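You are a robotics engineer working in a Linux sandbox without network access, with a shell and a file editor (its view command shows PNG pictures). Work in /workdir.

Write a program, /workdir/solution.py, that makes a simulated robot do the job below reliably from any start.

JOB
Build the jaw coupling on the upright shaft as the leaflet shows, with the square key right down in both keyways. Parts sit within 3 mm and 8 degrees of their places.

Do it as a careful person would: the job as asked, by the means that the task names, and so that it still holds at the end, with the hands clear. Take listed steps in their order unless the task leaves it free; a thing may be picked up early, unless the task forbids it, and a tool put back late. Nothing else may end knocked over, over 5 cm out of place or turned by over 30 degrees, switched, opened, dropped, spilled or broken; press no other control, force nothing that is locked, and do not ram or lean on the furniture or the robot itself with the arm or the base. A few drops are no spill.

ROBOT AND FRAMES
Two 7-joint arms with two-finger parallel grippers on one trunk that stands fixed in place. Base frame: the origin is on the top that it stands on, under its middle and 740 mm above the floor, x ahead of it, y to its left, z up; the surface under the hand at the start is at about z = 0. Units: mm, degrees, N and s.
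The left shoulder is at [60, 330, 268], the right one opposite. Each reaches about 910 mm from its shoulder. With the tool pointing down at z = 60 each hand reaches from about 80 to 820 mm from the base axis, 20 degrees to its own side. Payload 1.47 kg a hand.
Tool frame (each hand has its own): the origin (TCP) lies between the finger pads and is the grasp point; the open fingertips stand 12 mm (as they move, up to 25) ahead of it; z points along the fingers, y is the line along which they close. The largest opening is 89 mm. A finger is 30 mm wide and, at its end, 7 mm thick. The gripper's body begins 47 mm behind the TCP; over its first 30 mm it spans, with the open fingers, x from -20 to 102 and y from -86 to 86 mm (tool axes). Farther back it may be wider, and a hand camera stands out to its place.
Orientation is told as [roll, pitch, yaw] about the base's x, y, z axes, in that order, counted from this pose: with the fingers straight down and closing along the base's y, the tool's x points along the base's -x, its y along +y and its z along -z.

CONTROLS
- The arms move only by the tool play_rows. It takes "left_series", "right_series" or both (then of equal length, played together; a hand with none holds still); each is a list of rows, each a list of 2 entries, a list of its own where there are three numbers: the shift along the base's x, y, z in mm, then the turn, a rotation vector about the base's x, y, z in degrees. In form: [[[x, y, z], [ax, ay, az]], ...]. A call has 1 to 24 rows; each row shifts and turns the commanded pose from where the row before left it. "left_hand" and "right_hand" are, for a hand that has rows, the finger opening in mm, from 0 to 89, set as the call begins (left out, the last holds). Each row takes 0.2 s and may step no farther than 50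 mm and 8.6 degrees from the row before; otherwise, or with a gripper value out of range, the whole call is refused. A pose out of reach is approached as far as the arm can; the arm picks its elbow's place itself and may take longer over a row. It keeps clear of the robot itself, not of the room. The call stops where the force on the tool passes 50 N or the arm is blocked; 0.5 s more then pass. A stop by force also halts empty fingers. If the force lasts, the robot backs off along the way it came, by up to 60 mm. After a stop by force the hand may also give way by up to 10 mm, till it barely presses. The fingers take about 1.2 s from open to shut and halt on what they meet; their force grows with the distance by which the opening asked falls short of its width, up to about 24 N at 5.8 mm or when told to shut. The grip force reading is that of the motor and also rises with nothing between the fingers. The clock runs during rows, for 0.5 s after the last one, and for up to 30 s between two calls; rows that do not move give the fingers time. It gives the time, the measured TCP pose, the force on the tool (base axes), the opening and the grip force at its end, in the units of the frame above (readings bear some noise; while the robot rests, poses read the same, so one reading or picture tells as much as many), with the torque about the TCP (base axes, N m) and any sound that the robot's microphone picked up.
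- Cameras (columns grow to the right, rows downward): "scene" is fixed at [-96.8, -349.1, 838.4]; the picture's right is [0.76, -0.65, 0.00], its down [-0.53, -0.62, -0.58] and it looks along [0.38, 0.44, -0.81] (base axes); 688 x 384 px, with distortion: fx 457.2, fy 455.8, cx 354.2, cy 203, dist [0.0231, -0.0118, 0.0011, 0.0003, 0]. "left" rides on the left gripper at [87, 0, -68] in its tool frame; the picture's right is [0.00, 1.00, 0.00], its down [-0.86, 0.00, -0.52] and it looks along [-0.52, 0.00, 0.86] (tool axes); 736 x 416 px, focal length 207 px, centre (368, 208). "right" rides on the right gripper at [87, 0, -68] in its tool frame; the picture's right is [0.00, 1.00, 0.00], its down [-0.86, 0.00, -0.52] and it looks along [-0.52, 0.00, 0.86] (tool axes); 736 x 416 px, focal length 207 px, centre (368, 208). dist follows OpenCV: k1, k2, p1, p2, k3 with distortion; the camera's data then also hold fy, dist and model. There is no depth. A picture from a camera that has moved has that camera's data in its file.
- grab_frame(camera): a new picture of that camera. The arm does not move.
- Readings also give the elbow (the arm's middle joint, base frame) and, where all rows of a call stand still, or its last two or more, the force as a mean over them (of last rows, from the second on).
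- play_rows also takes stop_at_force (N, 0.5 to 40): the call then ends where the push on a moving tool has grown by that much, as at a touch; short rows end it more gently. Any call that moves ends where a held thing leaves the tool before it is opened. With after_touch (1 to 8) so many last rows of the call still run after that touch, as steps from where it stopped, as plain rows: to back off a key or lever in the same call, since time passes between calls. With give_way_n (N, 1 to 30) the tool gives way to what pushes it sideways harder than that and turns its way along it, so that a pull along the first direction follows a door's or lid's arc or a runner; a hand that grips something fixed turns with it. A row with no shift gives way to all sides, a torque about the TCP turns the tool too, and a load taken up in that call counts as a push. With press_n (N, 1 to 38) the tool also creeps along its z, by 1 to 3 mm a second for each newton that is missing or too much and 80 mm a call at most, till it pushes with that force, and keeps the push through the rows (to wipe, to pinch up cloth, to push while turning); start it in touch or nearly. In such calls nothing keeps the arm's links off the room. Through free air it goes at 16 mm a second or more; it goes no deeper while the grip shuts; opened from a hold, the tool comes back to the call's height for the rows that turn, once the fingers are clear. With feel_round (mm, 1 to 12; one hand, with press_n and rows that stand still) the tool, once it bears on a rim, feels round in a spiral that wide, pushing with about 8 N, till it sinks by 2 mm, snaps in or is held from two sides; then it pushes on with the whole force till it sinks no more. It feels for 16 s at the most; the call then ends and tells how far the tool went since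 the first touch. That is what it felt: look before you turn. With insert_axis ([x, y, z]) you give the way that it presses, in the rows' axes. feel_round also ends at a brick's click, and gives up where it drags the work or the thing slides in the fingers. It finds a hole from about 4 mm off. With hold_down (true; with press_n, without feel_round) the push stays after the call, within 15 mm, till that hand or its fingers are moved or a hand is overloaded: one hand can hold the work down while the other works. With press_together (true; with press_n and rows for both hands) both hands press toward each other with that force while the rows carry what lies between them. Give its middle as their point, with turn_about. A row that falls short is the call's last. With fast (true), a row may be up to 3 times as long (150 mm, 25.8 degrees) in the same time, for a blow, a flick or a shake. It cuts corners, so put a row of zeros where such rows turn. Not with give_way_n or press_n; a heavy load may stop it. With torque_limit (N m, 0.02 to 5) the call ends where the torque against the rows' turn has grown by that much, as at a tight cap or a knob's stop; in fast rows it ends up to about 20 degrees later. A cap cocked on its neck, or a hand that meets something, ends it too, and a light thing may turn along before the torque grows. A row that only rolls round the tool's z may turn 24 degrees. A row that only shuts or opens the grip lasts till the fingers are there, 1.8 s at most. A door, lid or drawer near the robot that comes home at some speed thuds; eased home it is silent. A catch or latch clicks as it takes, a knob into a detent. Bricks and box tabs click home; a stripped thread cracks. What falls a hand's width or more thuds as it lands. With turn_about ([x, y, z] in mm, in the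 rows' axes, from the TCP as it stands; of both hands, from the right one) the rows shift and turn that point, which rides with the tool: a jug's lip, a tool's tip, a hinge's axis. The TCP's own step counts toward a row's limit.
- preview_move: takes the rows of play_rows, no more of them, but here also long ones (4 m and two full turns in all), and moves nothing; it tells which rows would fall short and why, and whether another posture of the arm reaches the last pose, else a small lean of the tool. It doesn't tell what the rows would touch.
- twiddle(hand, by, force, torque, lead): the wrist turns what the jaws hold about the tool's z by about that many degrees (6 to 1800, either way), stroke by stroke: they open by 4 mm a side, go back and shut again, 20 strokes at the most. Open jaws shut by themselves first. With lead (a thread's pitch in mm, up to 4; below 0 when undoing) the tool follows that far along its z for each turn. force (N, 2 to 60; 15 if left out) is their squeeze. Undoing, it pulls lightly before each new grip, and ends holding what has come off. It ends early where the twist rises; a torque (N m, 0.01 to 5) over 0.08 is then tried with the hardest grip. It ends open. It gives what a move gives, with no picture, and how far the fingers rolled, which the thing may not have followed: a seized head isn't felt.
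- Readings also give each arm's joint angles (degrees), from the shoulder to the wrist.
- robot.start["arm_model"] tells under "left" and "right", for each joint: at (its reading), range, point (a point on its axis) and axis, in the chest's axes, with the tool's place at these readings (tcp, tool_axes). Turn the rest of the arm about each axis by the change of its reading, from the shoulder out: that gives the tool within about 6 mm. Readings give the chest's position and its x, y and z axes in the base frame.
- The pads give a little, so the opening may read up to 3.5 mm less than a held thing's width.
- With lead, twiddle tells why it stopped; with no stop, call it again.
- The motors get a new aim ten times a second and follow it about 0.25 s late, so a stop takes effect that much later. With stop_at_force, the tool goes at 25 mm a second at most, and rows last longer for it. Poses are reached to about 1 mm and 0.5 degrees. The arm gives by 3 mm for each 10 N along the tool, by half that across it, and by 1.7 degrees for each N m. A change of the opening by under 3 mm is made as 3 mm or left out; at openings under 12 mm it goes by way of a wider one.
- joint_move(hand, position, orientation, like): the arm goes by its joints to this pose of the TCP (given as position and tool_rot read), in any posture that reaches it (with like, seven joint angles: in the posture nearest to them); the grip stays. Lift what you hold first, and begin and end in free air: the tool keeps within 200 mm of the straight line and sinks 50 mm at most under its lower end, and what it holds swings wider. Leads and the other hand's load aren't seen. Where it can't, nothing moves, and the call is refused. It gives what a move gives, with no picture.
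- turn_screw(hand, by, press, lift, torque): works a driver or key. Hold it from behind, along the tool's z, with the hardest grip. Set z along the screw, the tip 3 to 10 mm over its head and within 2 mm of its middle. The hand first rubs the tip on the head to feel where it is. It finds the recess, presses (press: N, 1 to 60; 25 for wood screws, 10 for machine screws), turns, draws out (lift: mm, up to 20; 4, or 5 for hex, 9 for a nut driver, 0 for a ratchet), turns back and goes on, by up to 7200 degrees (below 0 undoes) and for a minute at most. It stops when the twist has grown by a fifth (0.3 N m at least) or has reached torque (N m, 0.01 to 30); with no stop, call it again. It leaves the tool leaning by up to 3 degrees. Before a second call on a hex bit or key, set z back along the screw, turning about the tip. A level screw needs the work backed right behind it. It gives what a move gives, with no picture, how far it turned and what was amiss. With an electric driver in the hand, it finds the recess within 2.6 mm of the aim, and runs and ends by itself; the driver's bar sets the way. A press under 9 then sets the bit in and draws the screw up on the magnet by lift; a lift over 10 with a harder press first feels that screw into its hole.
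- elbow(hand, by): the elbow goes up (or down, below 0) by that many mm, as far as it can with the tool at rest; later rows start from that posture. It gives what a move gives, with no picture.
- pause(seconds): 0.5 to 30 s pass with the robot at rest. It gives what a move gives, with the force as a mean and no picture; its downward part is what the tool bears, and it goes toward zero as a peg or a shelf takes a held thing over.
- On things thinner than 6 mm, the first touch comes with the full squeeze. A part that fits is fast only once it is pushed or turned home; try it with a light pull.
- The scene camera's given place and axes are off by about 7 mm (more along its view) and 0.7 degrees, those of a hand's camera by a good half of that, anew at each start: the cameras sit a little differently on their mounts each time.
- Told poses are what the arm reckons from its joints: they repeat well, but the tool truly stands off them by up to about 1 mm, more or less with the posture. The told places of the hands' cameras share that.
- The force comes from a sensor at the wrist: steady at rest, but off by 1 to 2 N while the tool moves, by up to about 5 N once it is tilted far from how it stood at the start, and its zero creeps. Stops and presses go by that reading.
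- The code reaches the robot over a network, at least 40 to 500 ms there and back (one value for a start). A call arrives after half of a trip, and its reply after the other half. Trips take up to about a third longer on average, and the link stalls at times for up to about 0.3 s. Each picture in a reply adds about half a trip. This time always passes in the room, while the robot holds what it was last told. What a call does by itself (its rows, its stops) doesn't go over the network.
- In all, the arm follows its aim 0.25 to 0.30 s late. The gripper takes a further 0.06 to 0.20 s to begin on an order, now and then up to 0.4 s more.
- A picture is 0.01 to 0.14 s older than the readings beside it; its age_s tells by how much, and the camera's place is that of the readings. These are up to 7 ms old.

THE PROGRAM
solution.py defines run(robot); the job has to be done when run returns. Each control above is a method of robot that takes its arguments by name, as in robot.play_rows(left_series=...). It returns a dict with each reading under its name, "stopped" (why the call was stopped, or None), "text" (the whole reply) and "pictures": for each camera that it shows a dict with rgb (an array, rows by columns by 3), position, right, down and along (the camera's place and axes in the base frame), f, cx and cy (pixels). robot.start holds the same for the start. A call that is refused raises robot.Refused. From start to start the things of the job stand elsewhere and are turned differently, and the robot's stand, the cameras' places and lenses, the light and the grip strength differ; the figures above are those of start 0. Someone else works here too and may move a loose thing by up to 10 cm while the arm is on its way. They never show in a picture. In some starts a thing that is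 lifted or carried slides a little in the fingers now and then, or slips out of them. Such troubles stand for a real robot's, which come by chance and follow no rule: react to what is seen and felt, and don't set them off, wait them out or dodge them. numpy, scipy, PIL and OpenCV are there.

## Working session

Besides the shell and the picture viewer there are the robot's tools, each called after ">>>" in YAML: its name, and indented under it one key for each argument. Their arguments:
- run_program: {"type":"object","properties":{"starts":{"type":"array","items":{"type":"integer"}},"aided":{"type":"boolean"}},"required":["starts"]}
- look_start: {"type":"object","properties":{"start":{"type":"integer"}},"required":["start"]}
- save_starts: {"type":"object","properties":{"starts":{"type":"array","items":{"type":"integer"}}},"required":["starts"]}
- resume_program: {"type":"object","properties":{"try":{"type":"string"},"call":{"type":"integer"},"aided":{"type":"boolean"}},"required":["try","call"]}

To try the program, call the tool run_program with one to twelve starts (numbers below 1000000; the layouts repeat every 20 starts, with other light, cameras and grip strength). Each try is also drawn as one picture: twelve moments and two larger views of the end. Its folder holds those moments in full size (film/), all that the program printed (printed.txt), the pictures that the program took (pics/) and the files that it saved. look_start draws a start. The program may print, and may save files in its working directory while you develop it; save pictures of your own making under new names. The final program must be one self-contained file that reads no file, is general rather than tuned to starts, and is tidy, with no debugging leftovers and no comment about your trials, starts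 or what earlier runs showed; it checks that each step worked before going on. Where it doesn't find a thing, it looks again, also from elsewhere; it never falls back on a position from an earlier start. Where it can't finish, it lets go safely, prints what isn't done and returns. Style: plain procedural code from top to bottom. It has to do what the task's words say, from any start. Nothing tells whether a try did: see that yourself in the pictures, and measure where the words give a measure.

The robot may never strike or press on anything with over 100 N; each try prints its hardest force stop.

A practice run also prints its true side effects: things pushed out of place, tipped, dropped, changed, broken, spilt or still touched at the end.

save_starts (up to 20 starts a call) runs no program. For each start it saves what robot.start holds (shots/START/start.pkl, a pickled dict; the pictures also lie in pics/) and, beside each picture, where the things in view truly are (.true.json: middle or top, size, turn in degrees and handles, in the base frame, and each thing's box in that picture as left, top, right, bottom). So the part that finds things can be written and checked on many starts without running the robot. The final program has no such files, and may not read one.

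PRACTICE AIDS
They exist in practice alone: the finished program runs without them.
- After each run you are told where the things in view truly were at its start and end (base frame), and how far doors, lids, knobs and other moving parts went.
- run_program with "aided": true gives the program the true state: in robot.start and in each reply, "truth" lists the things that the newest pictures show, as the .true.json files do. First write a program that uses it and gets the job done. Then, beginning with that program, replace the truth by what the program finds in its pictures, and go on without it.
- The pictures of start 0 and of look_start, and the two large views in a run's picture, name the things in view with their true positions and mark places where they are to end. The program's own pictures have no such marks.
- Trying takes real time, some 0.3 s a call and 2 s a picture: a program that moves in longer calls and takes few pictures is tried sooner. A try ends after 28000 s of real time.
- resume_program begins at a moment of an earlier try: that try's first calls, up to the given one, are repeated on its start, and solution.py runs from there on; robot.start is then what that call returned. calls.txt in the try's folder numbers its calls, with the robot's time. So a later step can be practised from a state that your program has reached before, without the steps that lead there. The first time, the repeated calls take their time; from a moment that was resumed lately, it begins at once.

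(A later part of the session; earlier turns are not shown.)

```bash
cd /workdir && ls && ls src w runs && cat build.sh && wc -l src/* && cat src/00_head.py src/10_shapes.py src/20_vision.py
```

```text
__pycache__
build.sh
pics
runs
shots
solution.py
src
start0
w
runs:
002_start0
003_start0
005_start0
006_start0
007_start0
008_start41
008_start43
008_start45
008_start47
008_start48
008_start51
008_start54
008_start55
008_start56
008_start57
009_start60
009_start63
009_start67
009_start74
010_start74
011_start60
011_start68
011_start74

src:
00_head.py
10_shapes.py
20_vision.py
30_map.py
40_arm.py
50_survey.py
60_pick.py
90_dev.py
x1.py
x2.py

w:
a.png
base.py
g1.py
g2.py
geo.pkl
geofit.py
j1.py
j2.py
joint.py
kin.py
leaf.png
leaf2.png
left0.png
left1.png
lib.py
mount0.pkl
mounts.pkl
old_arm.py
right0.png
right1.png
s1.py
s2.py
s3.py
scene0.png
scene1.png
show.py
t1.py
t2.py
t3.py
t4.py
t5.py
truth0.pkl
vis.py
#!/bin/bash
cd /workdir; cat src/[0-8]*.py > solution.py; for f in "$@"; do cat src/$f.py >> solution.py; done; python3 -m py_compile solution.py
   62 src/00_head.py
   84 src/10_shapes.py
  193 src/20_vision.py
  121 src/30_map.py
  207 src/40_arm.py
   65 src/50_survey.py
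  181 src/60_pick.py
   24 src/90_dev.py
   18 src/x1.py
   35 src/x2.py
  990 total
"""Builds the jaw coupling on the upright shaft: spacer, grey hub, key, spider, black hub.

A pose is a pair (position, axes) in the base frame; lengths are mm, angles degrees.
Each part has its origin under its middle and its x axis toward its keyway.
"""
import cv2
import numpy as np
from scipy.spatial.transform import Rotation

HANDS = ('left', 'right')
UP = np.array([0.0, 0.0, 1.0])
FINGERS_DOWN = np.diag([-1.0, 1.0, -1.0])

W = {}  # what is known of the robot and the table in this run


# ---------------------------------------------------------------- geometry

def wrap(angle, period=360.0):
    return (angle + period / 2) % period - period / 2


def turn(vector):
    return Rotation.from_rotvec(vector, degrees=True).as_matrix()


def turn_between(axes, goal):
    return Rotation.from_matrix(goal @ axes.T).as_rotvec(degrees=True)


def spin(yaw):
    return turn(UP * yaw)


def yaw_of(axes):
    return np.degrees(np.arctan2(axes[1, 0] - axes[0, 1], axes[0, 0] + axes[1, 1]))


def lean_of(axes):
    return np.degrees(np.arccos(np.clip(axes[2, 2], -1, 1)))


def upright(x, y, z=0.0, yaw=0.0):
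    return np.array([x, y, z], float), spin(yaw)


def compose(a, b):
    return a[0] + a[1] @ b[0], a[1] @ b[1]


def invert(pose):
    return -pose[1].T @ pose[0], pose[1].T


def shifted(pose, by):
    return pose[0] + by, pose[1]


def apart(a, b):
    return np.hypot(a[0] - b[0], a[1] - b[1])


# ---------------------------------------------------------------- shapes

def arc(radius, first, last):
    angles = np.radians(np.linspace(first, last, int(abs(last - first) / 5) + 2))
    return radius * np.c_[np.cos(angles), np.sin(angles)]


def circle(radius):
    return arc(radius, 0, 360)[:-1]


def keyed(radius, half_width, reach):
    angle = np.degrees(np.arcsin(half_width / radius))
    return np.vstack([arc(radius, angle, 360 - angle), [[reach, -half_width], [reach, half_width]]])


def box(x, y):
    return np.array([[x, y], [-x, y], [-x, -y], [x, -y]], float)


def turned(outline, yaw):
    return np.asarray(outline, float) @ spin(yaw)[:2, :2].T


def prism(outline, foot, top, hole=None, edges='top'):
    """An upright solid; edges names those that show in a picture (top, foot, sides)."""
    return dict(loops=[outline] if hole is None else [outline, hole], foot=foot, top=top, edges=edges)


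def prism_edges(solid):
    """Points along a prism's edges, each with its direction: rows of x, y, z, dx, dy, dz."""
    rows = []
    for loop in solid['loops']:
        steps = np.roll(loop, -1, 0) - loop
        marks = np.r_[0, np.cumsum(np.linalg.norm(steps, axis=1))]
        steps /= np.diff(marks)[:, None]
        sharp = np.sum(steps * np.roll(steps, 1, 0), 1) < 0.9
        corners = np.r_[marks[:-1][sharp], marks[:-1][sharp] + marks[-1], -9]
        along = np.arange(0.5, marks[-1], 1.0 if marks[-1] < 150 or sharp.sum() > 4 else 2.0)
        along = along[np.abs(along[:, None] - corners).min(1) > 0.9]
        side = np.searchsorted(marks, along) - 1
        flat = np.c_[loop[side] + steps[side] * (along - marks[side])[:, None], steps[side]]
        rows += [[x, y, solid[end], dx, dy, 0] for end in ('top', 'foot') if end in solid['edges']
                 for x, y, dx, dy in flat]
        if 'sides' in solid['edges']:
            rows += [[x, y, z, 0, 0, 1] for x, y in loop[sharp] for z in np.arange(solid['foot'] + 1.5, solid['top'] - 1)]
    return rows


def shape(*solids):
    """The edges of some prisms, and a relief (4 cells to the mm) that tells what hides them."""
    relief = np.full((640, 640), -99, np.float32)
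    covers = []
    for solid in solids:
        inside = np.zeros(relief.shape, np.uint8)
        cv2.fillPoly(inside, [np.round((loop * 4 + 320) * 16).astype(np.int32) for loop in solid['loops']], 1, shift=4)
        relief[(inside > 0) & (relief < solid['top'])] = solid['top']
        covers.append(cv2.dilate(inside, np.ones((5, 5), np.uint8)))
    edges = np.array([row for solid in solids for row in prism_edges(solid) if not any(
        beside is not solid and beside['foot'] - 0.1 < row[2] < beside['top'] + 0.1
        and cover[round(row[1] * 4 + 320), round(row[0] * 4 + 320)] for beside, cover in zip(solids, covers))])
    return dict(points=edges[:, :3], tangents=edges[:, 3:], relief=cv2.erode(relief, np.ones((3, 3), np.uint8)))


JAW = np.vstack([arc(29, -18, 18), arc(16.9, 18, -18)[[0, -1]]])
LOBE = [[16.05, -3], [27.8, -5.5], [27.8, 5.5], [16.05, 3]]
ROUND_BASE = [prism(circle(46.3), 12, 16.6), prism(circle(40), 17, 30, edges=''), prism(circle(36), 17, 44, edges=''),
              prism(circle(32.75), 50, 56.3), prism(circle(15.3), 57, 60.8)]
BOLTS = [prism(turned(circle(4.3) + [26.05, 0], yaw), 57, 58) for yaw in (0, 120, 240)]
SHAPES = {
    'round base': shape(*ROUND_BASE, prism(circle(11.1), 62, 98)),
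    'base': shape(*ROUND_BASE, *BOLTS, prism(box(64.1, 64.1), 0, 11.6), prism(keyed(11.1, 4.9, 7.2), 62, 98)),
    'spacer': shape(prism(circle(18.8), 0.7, 9.8, circle(12.4), 'top foot')),
    'grey hub': shape(prism(circle(28.85), 1, 26.1, keyed(12.2, 4.3, 16.3), 'top foot'),
                      *[prism(turned(JAW, yaw), 26.1, 37.7) for yaw in (60, 180, 300)]),
    'key': shape(prism(box(3.85, 3.85), 0.5, 24.2, edges='foot sides'), prism(box(3.45, 3.45), 24.5, 25)),
    'lying key': shape(prism(box(12.4, 3.9), 0.5, 7.2, edges='foot sides'), prism(box(12, 3.45), 7.5, 8)),
    'spider': shape(prism(np.vstack([turned(LOBE, yaw) for yaw in range(30, 360, 60)]), 0, 12.9, circle(6.9))),
    'black hub': shape(prism(circle(28.9), 13, 38, keyed(9.5, 3.1, 12.55), 'top foot'),
                       *[prism(turned(JAW, yaw), 0.5, 13, edges='foot sides') for yaw in (0, 120, 240)]),
    'key block': shape(prism(box(25, 20), 0, 11, box(4.5, 4.5))),
}


# ---------------------------------------------------------------- pictures

def prepare(picture, hand, tool, width):
    """A hand camera's picture with the images that the searches below work on."""
    left, _, right = np.linalg.svd(np.array([picture['right'], picture['down'], picture['along']], float))
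    rgb = picture['rgb'].astype(np.float32)
    return dict(hand=hand, tool=tool, width=width, rgb=rgb, f=picture['f'], axes=left @ right,
                position=np.array(picture['position'], float), centre=np.array([picture['cx'], picture['cy']]) - 0.5,
                smooth=cv2.GaussianBlur(16 * np.sqrt(rgb + 4), (0, 0), 0.6))


def camera(pic, mount=None):
    """The camera's place and axes (as rows), corrected by how it sits on its mount."""
    mount = W[pic['hand']]['mount'] if mount is None else mount
    return pic['position'] + mount[:3] @ pic['axes'], turn(mount[3:]) @ pic['axes']


def project(pic, points, mount=None):
    eye, axes = camera(pic, mount)
    local = (points - eye) @ axes.T
    return local[..., :2] / np.maximum(local[..., 2:], 1.0) * pic['f'] + pic['centre']


def sample(image, pixels, how=cv2.INTER_LINEAR):
    pixels = np.clip(pixels, -9, 9999).astype(np.float32)
    return cv2.remap(image, pixels[..., 0], pixels[..., 1], how, borderMode=cv2.BORDER_REPLICATE)


def fingertip(width):
    """How far the fingertips stand ahead of the TCP at this opening."""
    return np.interp(width, [0, 8, 20, 38, 58, 70, 89], [24, 24.6, 25, 24.2, 21.3, 18.6, 12])


def in_view(pic, points):
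    """Which points lie in the picture and not behind the gripper."""
    pixels = project(pic, points)
    free = (pixels > 4).all(-1) & (pixels < np.array(pic['rgb'].shape[1::-1]) - [5, 60]).all(-1)
    origin, axes = pic['tool']
    eye = (camera(pic)[0] - origin) @ axes
    rays = (points - origin) @ axes - eye
    for x in (17, 8, 0, -8, -17):
        share = (x - eye[0]) / np.minimum(rays[..., 0], -1e-6)
        out = np.abs(eye[1] + rays[..., 1] * share) - pic['width'] / 2
        z = eye[2] + rays[..., 2] * share
        free &= (share > 1) | (z > fingertip(pic['width']) + 2.5) | (out < -2.5) | (out > 28 + np.maximum(0, -z))
    return free


def visible_edges(pic, name, pose):
    """The shape's edge points that the picture can show, their pixels and their directions there."""
    model = SHAPES[name]
    points = model['points']
    rays = (camera(pic)[0] - pose[0]) @ pose[1] - points
    rays /= np.linalg.norm(rays, axis=1)[:, None]
    path = points[:, None] + rays[:, None] * np.r_[np.arange(0.8, 10, 0.8), np.arange(10, 100, 2.5)][:, None]
    clear = (sample(model['relief'], path[..., :2] * 4 + 320, cv2.INTER_NEAREST) < path[..., 2] + 0.05).all(1)
    world = points @ pose[1].T + pose[0]
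    keep = clear & in_view(pic, world)
    pixels = project(pic, world[keep])
    along = project(pic, world[keep] + 0.1 * model['tangents'][keep] @ pose[1].T) - pixels
    return points[keep], pixels, along / (np.linalg.norm(along, axis=1)[:, None] + 1e-9)


def edge_field(pic, blur):
    """Edge directions as doubled angles, of length near 1 on any clear edge."""
    if ('field', blur) not in pic:
        gx, gy = (cv2.Sobel(pic['smooth'], cv2.CV_32F, *order) / 8 for order in ((1, 0), (0, 1)))
        xx, xy, yy = ((a * b).sum(2) for a, b in ((gx, gx), (gx, gy), (gy, gy)))
        field = np.dstack([yy - xx, -2 * xy]) / (xx + yy + 40)[..., None]
        pic['field', blur] = cv2.GaussianBlur(field, (0, 0), blur)
    return pic['field', blur]


def scan(name, pics, pose, reach=0.0, yaws=(0.0,), blur=1.0):
    """The best match (0 to 1) of the shape's edges among shifts and turns of a pose, and that pose."""
    steps = np.linspace(-reach, reach, 2 * int(reach / 1.2) + 1)
    shifts = np.array([[x, y, 0] for x in steps for y in steps])
    best = (-1.0, pose)
    for yaw in yaws:
        trial = (pose[0], pose[1] @ spin(yaw))
        total, count = np.zeros(len(shifts)), 10
        for pic in pics:
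            points, _, along = visible_edges(pic, name, trial)
            if len(points):
                pixels = project(pic, (points @ trial[1].T + trial[0])[None] + shifts[:, None])
                doubled = np.c_[along[:, 0] ** 2 - along[:, 1] ** 2, 2 * along[:, 0] * along[:, 1]]
                total += np.einsum('spc,pc->s', sample(edge_field(pic, blur), pixels), doubled)
                count += len(points)
        if total.max() / count > best[0]:
            best = (total.max() / count, shifted(trial, shifts[total.argmax()]))
    return best


def nearest_edges(pic, pixels, along, reach):
    """For each pixel the strongest edge within reach across it: its place, its normal and a weight."""
    normals = np.c_[-along[:, 1], along[:, 0]]
    offsets = np.arange(-reach - 1, reach + 1.01, 0.25)
    lines = pixels[:, None] + normals[:, None] * offsets[:, None]
    profile = sum(sample(pic['smooth'], lines + k * along[:, None], cv2.INTER_CUBIC) for k in (-1, 0, 1)) / 3
    slope = np.linalg.norm(profile[:, 4:] - profile[:, :-4], axis=2)
    before, at, after, offsets = slope[:, :-2], slope[:, 1:-1], slope[:, 2:], offsets[3:-3]
    merit = np.where((at >= before) & (at > after), at * np.exp(-0.5 * (offsets / reach) ** 2), 0)
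    pick = np.arange(len(pixels)), merit.argmax(1)
    fine = 0.125 * (before - after)[pick] / np.minimum((before - 2 * at + after)[pick], -1e-6)
    found = pixels + normals * np.clip(offsets[pick[1]] + fine, -reach, reach)[:, None]
    return found, normals, np.clip((at[pick] - 3) / 15, 0, 1) * (merit[pick] > 0)


ON_TABLE = (20, 20, 0.01, 0.01, 0.01, 20)


def fit(name, pics, pose, slack=ON_TABLE, reaches=(3, 2, 1.5, 1.5), calibrate=False, frame=np.eye(3)):
    """Refines a pose on the pictures' edges. slack tells how far each shift and turn may be off, in
    the axes of frame. With calibrate, the mount of the pictures' camera is refined too."""
    state = W[pics[0]['hand']]
    pivot = SHAPES[name]['points'].mean(0)
    spread = np.r_[slack, [5, 5, 10, 1, 1, 1] * calibrate]
    x = np.r_[np.zeros(6), state['mount'][:6 * calibrate]]

    def moved(x):
        axes = turn(frame @ x[3:6]) @ pose[1]
        return pose[0] + frame @ x[:3] + (pose[1] - axes) @ pivot, axes

    def misses(x):
        position, axes = moved(x)
        parts = [weights * np.sum((project(pic, points @ axes.T + position, x[6:] if calibrate else None) - found)
                                  * normals, 1) for pic, points, found, normals, weights in matches]
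        return np.concatenate(parts + [x / spread])

    for reach in reaches:
        matches = []
        for pic in pics:
            points, pixels, along = visible_edges(pic, name, moved(x))
            if len(points):
                matches.append((pic, points, *nearest_edges(pic, pixels, along, reach)))
        miss = misses(x)
        jacobian = np.array([(misses(x + 1e-4 * unit) - miss) / 1e-4 for unit in np.eye(len(x))]).T
        step = np.zeros(len(x))
        for _ in range(5):
            trust = 1 / (1 + (4 * (miss + jacobian @ step) / reach) ** 2)
            trust[-len(x):] = 1
            step = -np.linalg.solve(jacobian.T @ (jacobian * trust[:, None]), jacobian.T @ (trust * miss))
        x = x + step
        if calibrate:
            state['mount'] = x[6:]
    return moved(x)


def colours(pic):
    """Per pixel, from 0 to 1: not bare table, red, brass, blue."""
    if 'colours' not in pic:
        log = np.log(cv2.GaussianBlur(pic['rgb'], (0, 0), 0.7) + 5)
        look = np.dstack([cv2.GaussianBlur(log[..., [0, 2]] - log[..., [1]], (0, 0), 0.8), log.mean(2)])
        ground = grid(0)[10:260:4, 80:500:4].reshape(-1, 3)
        seen = sample(look, project(pic, ground[in_view(pic, ground)])[None])[0]
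        table = np.median(seen, 0)
        for near in (0.12, 0.08, 0.06, 0.06):
            table = np.median(seen[np.linalg.norm((seen - table)[:, :2], axis=1) < near], 0)
        bare = (np.linalg.norm((look - table)[..., :2], axis=2) < 0.07) & (np.abs(look - table)[..., 2] < 0.7)
        for _ in range(2):
            sums = np.dstack([look * bare[..., None], bare]).astype(np.float32)
            sums = cv2.blur(cv2.blur(sums, (31, 31)), (31, 31))
            local = (sums[..., :3] + 0.02 * table) / (sums[..., 3:] + 0.02)
            unlike = np.linalg.norm((look - local) / [0.065, 0.065, 0.27], axis=2)
            bare &= unlike < 0.8
        red, blue, _ = np.moveaxis(look - table, 2, 0)
        masks = [np.clip(2 * unlike - 1, 0, 1), (red > 0.5) & (blue > -0.2), (red > 0.15) & (blue < -0.2),
                 (red < -0.1) & (blue > 0.3)]
        pic['colours'] = np.dstack(masks).astype(np.float32)
    return pic['colours']


CELL = 2.0
CORNER = np.array([-20.0, -720.0])


def grid(z):
    x, y = np.meshgrid(CORNER[0] + CELL * np.arange(380), CORNER[1] + CELL * np.arange(620), indexing='ij')
    return np.dstack([x, y, np.full(x.shape, z)])


def level(pics, z):
    """The colours of a level plane, as a mean over the pictures; 1 for 'not bare' where none shows it."""
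    points = grid(z)
    total, weights = np.zeros(points.shape[:2] + (4,)), np.full(points.shape[:2], 1e-3)
    total[..., 0] = weights
    for pic in pics:
        weight = in_view(pic, points) * (300 / np.linalg.norm(points - camera(pic)[0], axis=2)) ** 2
        total += weight[..., None] * sample(colours(pic), project(pic, points))
        weights += weight
    return (total / weights[..., None]).astype(np.float32)
```

```bash
cd /workdir && cat src/30_map.py src/40_arm.py
```

```text
# ---------------------------------------------------------------- the table

SIZE = {'spacer': (19, 10), 'grey hub': (29, 38), 'key': (6, 25), 'lying key': (13, 8), 'spider': (28, 13),
        'black hub': (29, 38)}  # radius and height
SYMMETRY = {'spacer': 5, 'grey hub': 360, 'key': 90, 'lying key': 180, 'spider': 60, 'black hub': 360,
            'key block': 180}


def disc(image, radius):
    cells = np.arange(-int(radius / CELL), int(radius / CELL) + 1) * CELL
    kernel = (np.hypot(*np.meshgrid(cells, cells)) <= radius).astype(np.float32)
    return cv2.filter2D(image.astype(np.float32), -1, kernel / kernel.sum())


def grown(mask, radius):
    return disc(mask, radius) > 1e-4


def within(centre, radius):
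    return np.linalg.norm(grid(0)[..., :2] - centre[:2], axis=2) <= radius


def under(pose, half_x, half_y):
    return (np.abs((grid(0) - pose[0]) @ pose[1])[..., :2] <= [half_x, half_y]).all(2)


def peaks(image, least, spacing, most=3):
    """The places of the highest values of a table image."""
    image, found = image.copy(), []
    while len(found) < most and image.max() > least:
        found.append(grid(0)[np.unravel_index(image.argmax(), image.shape)])
        image[within(found[-1], spacing)] = 0
    return found


def showing(pics, point, most):
    """The nearest pictures in which a point is in view."""
    useful = [pic for pic in pics if in_view(pic, point + UP * 10)]
    return sorted(useful, key=lambda pic: np.linalg.norm(pic['position'] - point))[:most]


def match(name, pics, point, reach):
    """Looks for a part that stands within reach of a point, turned any way: its match and its pose."""
    period = SYMMETRY[name]
    rough = scan(name, pics, upright(*point), reach, np.arange(0, min(period, 180), 15.0), 1.5)[1]
    pose = scan(name, pics, rough, 1.2, np.arange(0, period, 5.0))[1]
    pose = fit(name, pics, pose)
    return scan(name, pics, pose)[0], pose


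def find_base(pics):
    blue = disc(level(pics, 25)[..., 3], 45)
    tries = [scan('round base', pics, upright(*point), 32, blur=2.0) for point in peaks(blue, 0.15, 80)]
    score, pose = max(tries, key=lambda t: t[0], default=(0, None))
    return pose if score > 0.15 else None


def read_table(pics, wanted):
    """Maps how high things stand on the table, and lists the likely places of the wanted parts."""
    low, middle, high = (level(pics, z) for z in (4, 21, 36))
    plate = under(W['base'], 67, 67)
    robot = within(np.zeros(2), 75) | np.any([within(W[hand]['shoulder'], 72) for hand in HANDS], 0)
    taken = (low[..., 0] > 0.8) & ~plate & ~robot
    count, labels, stats, _ = cv2.connectedComponentsWithStats((disc(taken, 10) > 0.95).astype(np.uint8))
    large = grown(np.isin(labels, [k for k in range(1, count) if stats[k, 2:4].max() * CELL > 140]), 11)
    leaning = np.minimum(25 + 1.9 * CELL * np.cumsum(large, 0), 270) * large  # the leaflet leans back
    W['fixed'] = np.max([cv2.dilate(leaning, np.ones((1, 9))), plate * 21.0, within(W['base'][0], 49) * 62.0], 0)
    W['loose'] = np.maximum(grown(taken, 2) * 14.0, grown(taken & (high[..., 0] > 0.85), 8) * 40.0) * ~large

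    well_seen = sum(in_view(pic, grid(4)).astype(int) for pic in pics) >= 2
    field = well_seen & (grid(0)[..., 0] > 30) & ~plate & ~robot & ~grown(large, 6)
    field &= np.any([within(W[hand]['shoulder'], 700) for hand in HANDS], 0)
    tall, flat = np.minimum(low[..., 0], middle[..., 0]) ** 3 * field, low[..., 0] ** 3 * field
    hubs = peaks(disc(tall, 27) - 0.5 * disc(tall, 45), 0.3, 45, 4)
    hints = {'spacer': peaks(disc(low[..., 2] * field, 19), 0.08, 30), 'grey hub': hubs, 'black hub': hubs,
             'spider': peaks(disc(low[..., 1] * field, 26), 0.12, 40)}
    W['places'] = {}
    for name in (name for name in wanted if name in hints):
        W['places'][name] = rank(pics, [(name, point) for point in hints[name]], 0.25)
        for _, pose in W['places'][name][:1]:
            field &= ~within(pose[0], SIZE[name][0] + 7)
            mark(name, pose)
    blocks = peaks(disc(flat * field, 20) - 0.5 * disc(flat * field, 36), 0.4, 40, 2)
    for _, pose in rank(pics, [('key block', point) for point in blocks], 0.25)[:1]:
        field &= ~under(pose, 28, 23)
        W['loose'][under(pose, 33, 28)] = np.minimum(W['loose'][under(pose, 33, 28)], 12)
    if 'key' in wanted:
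        field &= ~grown(disc(taken, 11) > 0.99, 13)
        W['places']['key'] = key_places(pics, tall * field, flat * field, ~grown(robot | large | ~well_seen, 12))
        for name, pose in W['places']['key'][:1]:
            mark(name, pose)


def key_places(pics, tall, flat, field):
    """Where something slim stands or lies alone, the likeliest place first."""
    found = []
    for name, image in (('key', tall), ('lying key', flat)):
        slim = (disc(image, 3) - disc(image, 12)) * field
        for point in peaks(slim, 0.15, 14, 4):
            score, pose = match(name, showing(pics, point, 4), point, 4)
            inside = under(pose, 3, 3) if name == 'key' else under(pose, 11, 3)
            around = under(pose, 11, 11) & ~under(pose, 7, 7) if name == 'key' else under(pose, 11, 12) & ~under(pose, 11, 7)
            found.append(((score + 0.2) * (image[inside].mean() - image[around].mean()), name, pose))
    W.setdefault('log', []).append([(name, round(float(s), 2), p[0][:2].round().tolist()) for s, name, p in sorted(found, key=lambda t: -t[0])])
    return [(name, pose) for merit, name, pose in sorted(found, key=lambda t: -t[0]) if merit > 0.04]


def mark(name, pose, present=True):
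    """Enters a part in the height map, or takes it out."""
    radius, height = SIZE[name]
    W['loose'][within(pose[0], radius + 9)] = 0
    W['loose'][within(pose[0], radius + 3)] = (height + 1) * present


def rank(pics, tries, least):
    """The tried (shape, point) pairs as (shape, pose), the best match first."""
    found = [(*match(name, showing(pics, point, 4), point, 5), name) for name, point in tries]
    W.setdefault('log', []).append([(name, round(float(s), 2), p[0][:2].round().tolist()) for s, p, name in sorted(found, key=lambda t: -t[0])])
    return [(name, pose) for score, pose, name in sorted(found, key=lambda t: -t[0]) if score > least]


# ---------------------------------------------------------------- the arms

class GiveUp(Exception):
    """The job cannot be carried on."""


def note(reply):
    for hand in HANDS:
        if hand + '_position' in reply:
            axes = Rotation.from_euler('xyz', reply[hand + '_tool_rot'], degrees=True).as_matrix() @ FINGERS_DOWN
            W[hand].update(tool=(np.array(reply[hand + '_position'], float), axes), width=reply[hand + '_width'],
                           joints=np.array(reply[hand + '_joint angles']))
    return reply


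def tool_pose(point, yaw, pitch=0.0):
    return np.array(point, float), spin(yaw) @ turn([0, pitch, 0]) @ FINGERS_DOWN


def heading(pose):
    return np.degrees(np.arctan2(-pose[1][0, 1], pose[1][1, 1]))


def bearing(hand, point):
    x, y = (point - W[hand]['shoulder'])[:2]
    return np.degrees(np.arctan2(y, x))


def twist(hand, pose):
    """The wrist's turn at a tool pose; 0 where the camera is on the side away from the shoulder."""
    return wrap(heading(pose) - 180 - bearing(hand, pose[0]))


def comfortable(hand, pose):
    wrist = pose[0] - 247 * pose[1][:, 2]
    return abs(twist(hand, pose)) <= 135 and 185 < apart(wrist, W[hand]['shoulder']) < 700


def hand_points(width):
    """Points on the fingers, the gripper's body and the camera, in the tool frame."""
    fingers = [[x, side * (width / 2 + out), fingertip(width) - back] for x in range(-15, 16, 5) for side in (-1, 1)
               for back, out in ((0, 0), (0, 4), (0, 7), (6, 12), (20, 15), (40, 24), (50, 45))]
    body = [[x, y, -47] for x in np.linspace(-20, 102, 13) for y in np.linspace(-86, 86, 17)]
    wrist = [[x, y, z] for x in (-45, 102) for y in (-86, -43, 0, 43, 86) for z in (-77, -130, -200)]
    return np.array(fingers + body + wrist)


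def clearance(pose, points):
    """The least height of some points of the tool frame over what stands on the table."""
    world = points @ pose[1].T + pose[0]
    if 'fixed' not in W:
        return world[:, 2].min() - 255
    rows, columns = np.clip(np.round((world[:, :2] - CORNER) / CELL).astype(int), 0, np.array(W['fixed'].shape) - 1).T
    stack = (np.linalg.norm(world[:, :2] - W['base'][0][:2], axis=1) < 35) * W['top']
    return (world[:, 2] - np.max([W['fixed'][rows, columns], W['loose'][rows, columns], stack], 0)).min()


def line(start, goal, step=40.0, swing=8.0):
    """Poses along the straight way from one pose to another."""
    vector = turn_between(start[1], goal[1])
    count = int(np.ceil(max(np.linalg.norm(goal[0] - start[0]) / step, np.linalg.norm(vector) / swing, 1)))
    return [(start[0] + (goal[0] - start[0]) * s, turn(vector * s) @ start[1]) for s in np.arange(1, count + 1) / count]


def route(hand, start, goal, points):
    """Poses up, across and down to a goal: over all things, round the shoulder, without winding the wrist."""
    shoulder = W[hand]['shoulder']
    least = min(apart(start[0], shoulder), apart(goal[0], shoulder), 240)
    first, last = twist(hand, start), twist(hand, goal)
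    if start is W[hand]['aim']:
        wound = -W[hand]['sense'] * W[hand]['joints'][6]
        first = wound + wrap(first - wound)
    tilts = [spin(-heading(pose)) @ pose[1] for pose in (start, goal)]
    fine = []
    for s in np.linspace(0, 1, 161):
        point = start[0] + (goal[0] - start[0]) * s
        point[:2] = (shoulder + (point - shoulder) * max(1, least / apart(point, shoulder)))[:2]
        yaw = first + (last - first) * s + 180 + bearing(hand, point)
        fine.append((point, spin(yaw) @ turn(turn_between(*tilts) * s) @ tilts[0]))
    floor = max(pose[0][2] + max(15 - clearance(pose, points), 50 - (points @ pose[1][2] + pose[0][2]).min())
                for pose in fine)
    fine = [(np.r_[point[:2], max(point[2], floor)], axes) for point, axes in fine]
    across = [fine[0]]
    for pose, after in zip(fine[1:], fine[2:]):
        if len(line(across[-1], after)) > 1:
            across += line(across[-1], pose)
    return line(start, fine[0]) + across[1:] + line(across[-1], fine[-1]) + line(fine[-1], goal)


def series(start, poses):
    return [[(b[0] - a[0]).tolist(), turn_between(a[1], b[1]).tolist()] for a, b in zip([start] + poses, poses)]


def thinned(poses, most):
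    return [poses[k] for k in np.unique(np.linspace(len(poses) - 1, 0, most, endpoint=False).round().astype(int))]


def play(hand, poses, **options):
    """Moves through the poses; False if the arm was stopped or fell short."""
    arm = W[hand]
    arm['parked'] = False
    for k in range(0, len(poses), 24):
        way = [arm['aim']] + poses[k:k + 24]
        reply = note(W['robot'].play_rows(**{hand + '_series': series(way[0], way[1:])}, **options))
        arm['aim'] = way[-1]
        if reply['stopped'] or np.linalg.norm(arm['tool'][0] - arm['aim'][0]) > 6:
            passed = [pose for a, b in zip(way, way[1:]) for pose in [a] + line(a, b, 0.2, 0.5)]
            nearest = min(passed, key=lambda pose: np.linalg.norm(pose[0] - arm['tool'][0]))
            on_the_way = (np.linalg.norm(nearest[0] - arm['tool'][0]) < 1.5
                          and np.linalg.norm(turn_between(nearest[1], arm['tool'][1])) < 1.5)
            arm['aim'] = nearest if on_the_way else arm['tool']
            return False
    return True


def square_up(hand):
    """Brings the elbow back over the line from shoulder to hand, so that the arm's posture repeats."""
    arm = W[hand]
    aim, joints = arm['aim'], arm['joints']
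    like = [arm['sense'] * bearing(hand, aim[0]), joints[1], 0, joints[3], 0, joints[5], -arm['sense'] * twist(hand, aim)]
    angles = Rotation.from_matrix(aim[1] @ FINGERS_DOWN).as_euler('xyz', degrees=True)
    try:
        note(W['robot'].joint_move(hand=hand, position=aim[0].tolist(), orientation=angles.tolist(),
                                   like=[float(angle) for angle in like]))
    except W['robot'].Refused:
        pass


def outline(hand):
    """Points on the hand and on what it holds, in the tool frame."""
    points = hand_points(W[hand]['width'])
    if W[hand]['held']:
        name, grip = W[hand]['held']
        rim = np.c_[circle(SIZE[name][0] + 3)[::6], np.zeros(13)]
        points = np.vstack([points, np.vstack([rim, rim * 0.5]) @ grip[1].T + grip[0]])
    return points


def go(hand, goal):
    """Travels to a pose in free air; False if the arm did not get there."""
    arrived = play(hand, route(hand, W[hand]['aim'], goal, outline(hand)))
    if arrived and abs(W[hand]['joints'][2]) > 6:
        square_up(hand)
    return arrived


def can_go(hand, goal, then=()):
    """Whether the arm can travel to a pose, and on through up to twelve more."""
    poses = thinned(route(hand, W[hand]['aim'], goal, outline(hand)), 12) + list(then)
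    try:
        reply = W['robot'].preview_move(**{hand + '_series': series(W[hand]['aim'], poses)})
    except W['robot'].Refused:
        return False
    return 'fall short' not in reply['text']


def set_fingers(hand, width):
    still = [W[hand]['aim']] * 2
    play(hand, still, **{hand + '_hand': float(width)})
    for _ in range(4):
        before = W[hand]['width']
        if abs(before - width) < 1.5:
            break
        play(hand, still)
        if abs(W[hand]['width'] - before) < 0.3:
            break


def rise(hand, by, step=15.0):
    return play(hand, line(W[hand]['aim'], shifted(W[hand]['aim'], UP * by), step))


def feel_to(hand, goal, step=1.5, force=5.0):
    """Moves slowly to a pose; False if it touched something on the way."""
    return play(hand, line(W[hand]['aim'], goal, step), stop_at_force=force)


def snap(hand):
    picture = W['robot'].grab_frame(camera=hand)['pictures'][hand]
    return prepare(picture, hand, W[hand]['tool'], W[hand]['width'])


def side_pose(hand, x, out, pitch=0.0):
    return tool_pose([x, out * np.sign(W[hand]['shoulder'][1]), 290], 180, pitch)


def park(hand):
    if not W[hand]['parked']:
        W[hand]['parked'] = go(hand, side_pose(hand, 280, 470))


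def other(hand):
    return HANDS[1 - HANDS.index(hand)]


def wake(robot):
    W.clear()
    W.update(robot=robot, top=100.0)
    for hand in HANDS:
        model = robot.start['arm_model'][hand]
        W[hand] = dict(shoulder=np.array(model['point'][0]) + robot.start['chest position'], mount=np.zeros(6),
                       sense=np.sign(model['axis'][0][2]), held=None, parked=False)
    note(robot.start)
    for hand in HANDS:
        W[hand]['aim'] = W[hand]['tool']
```

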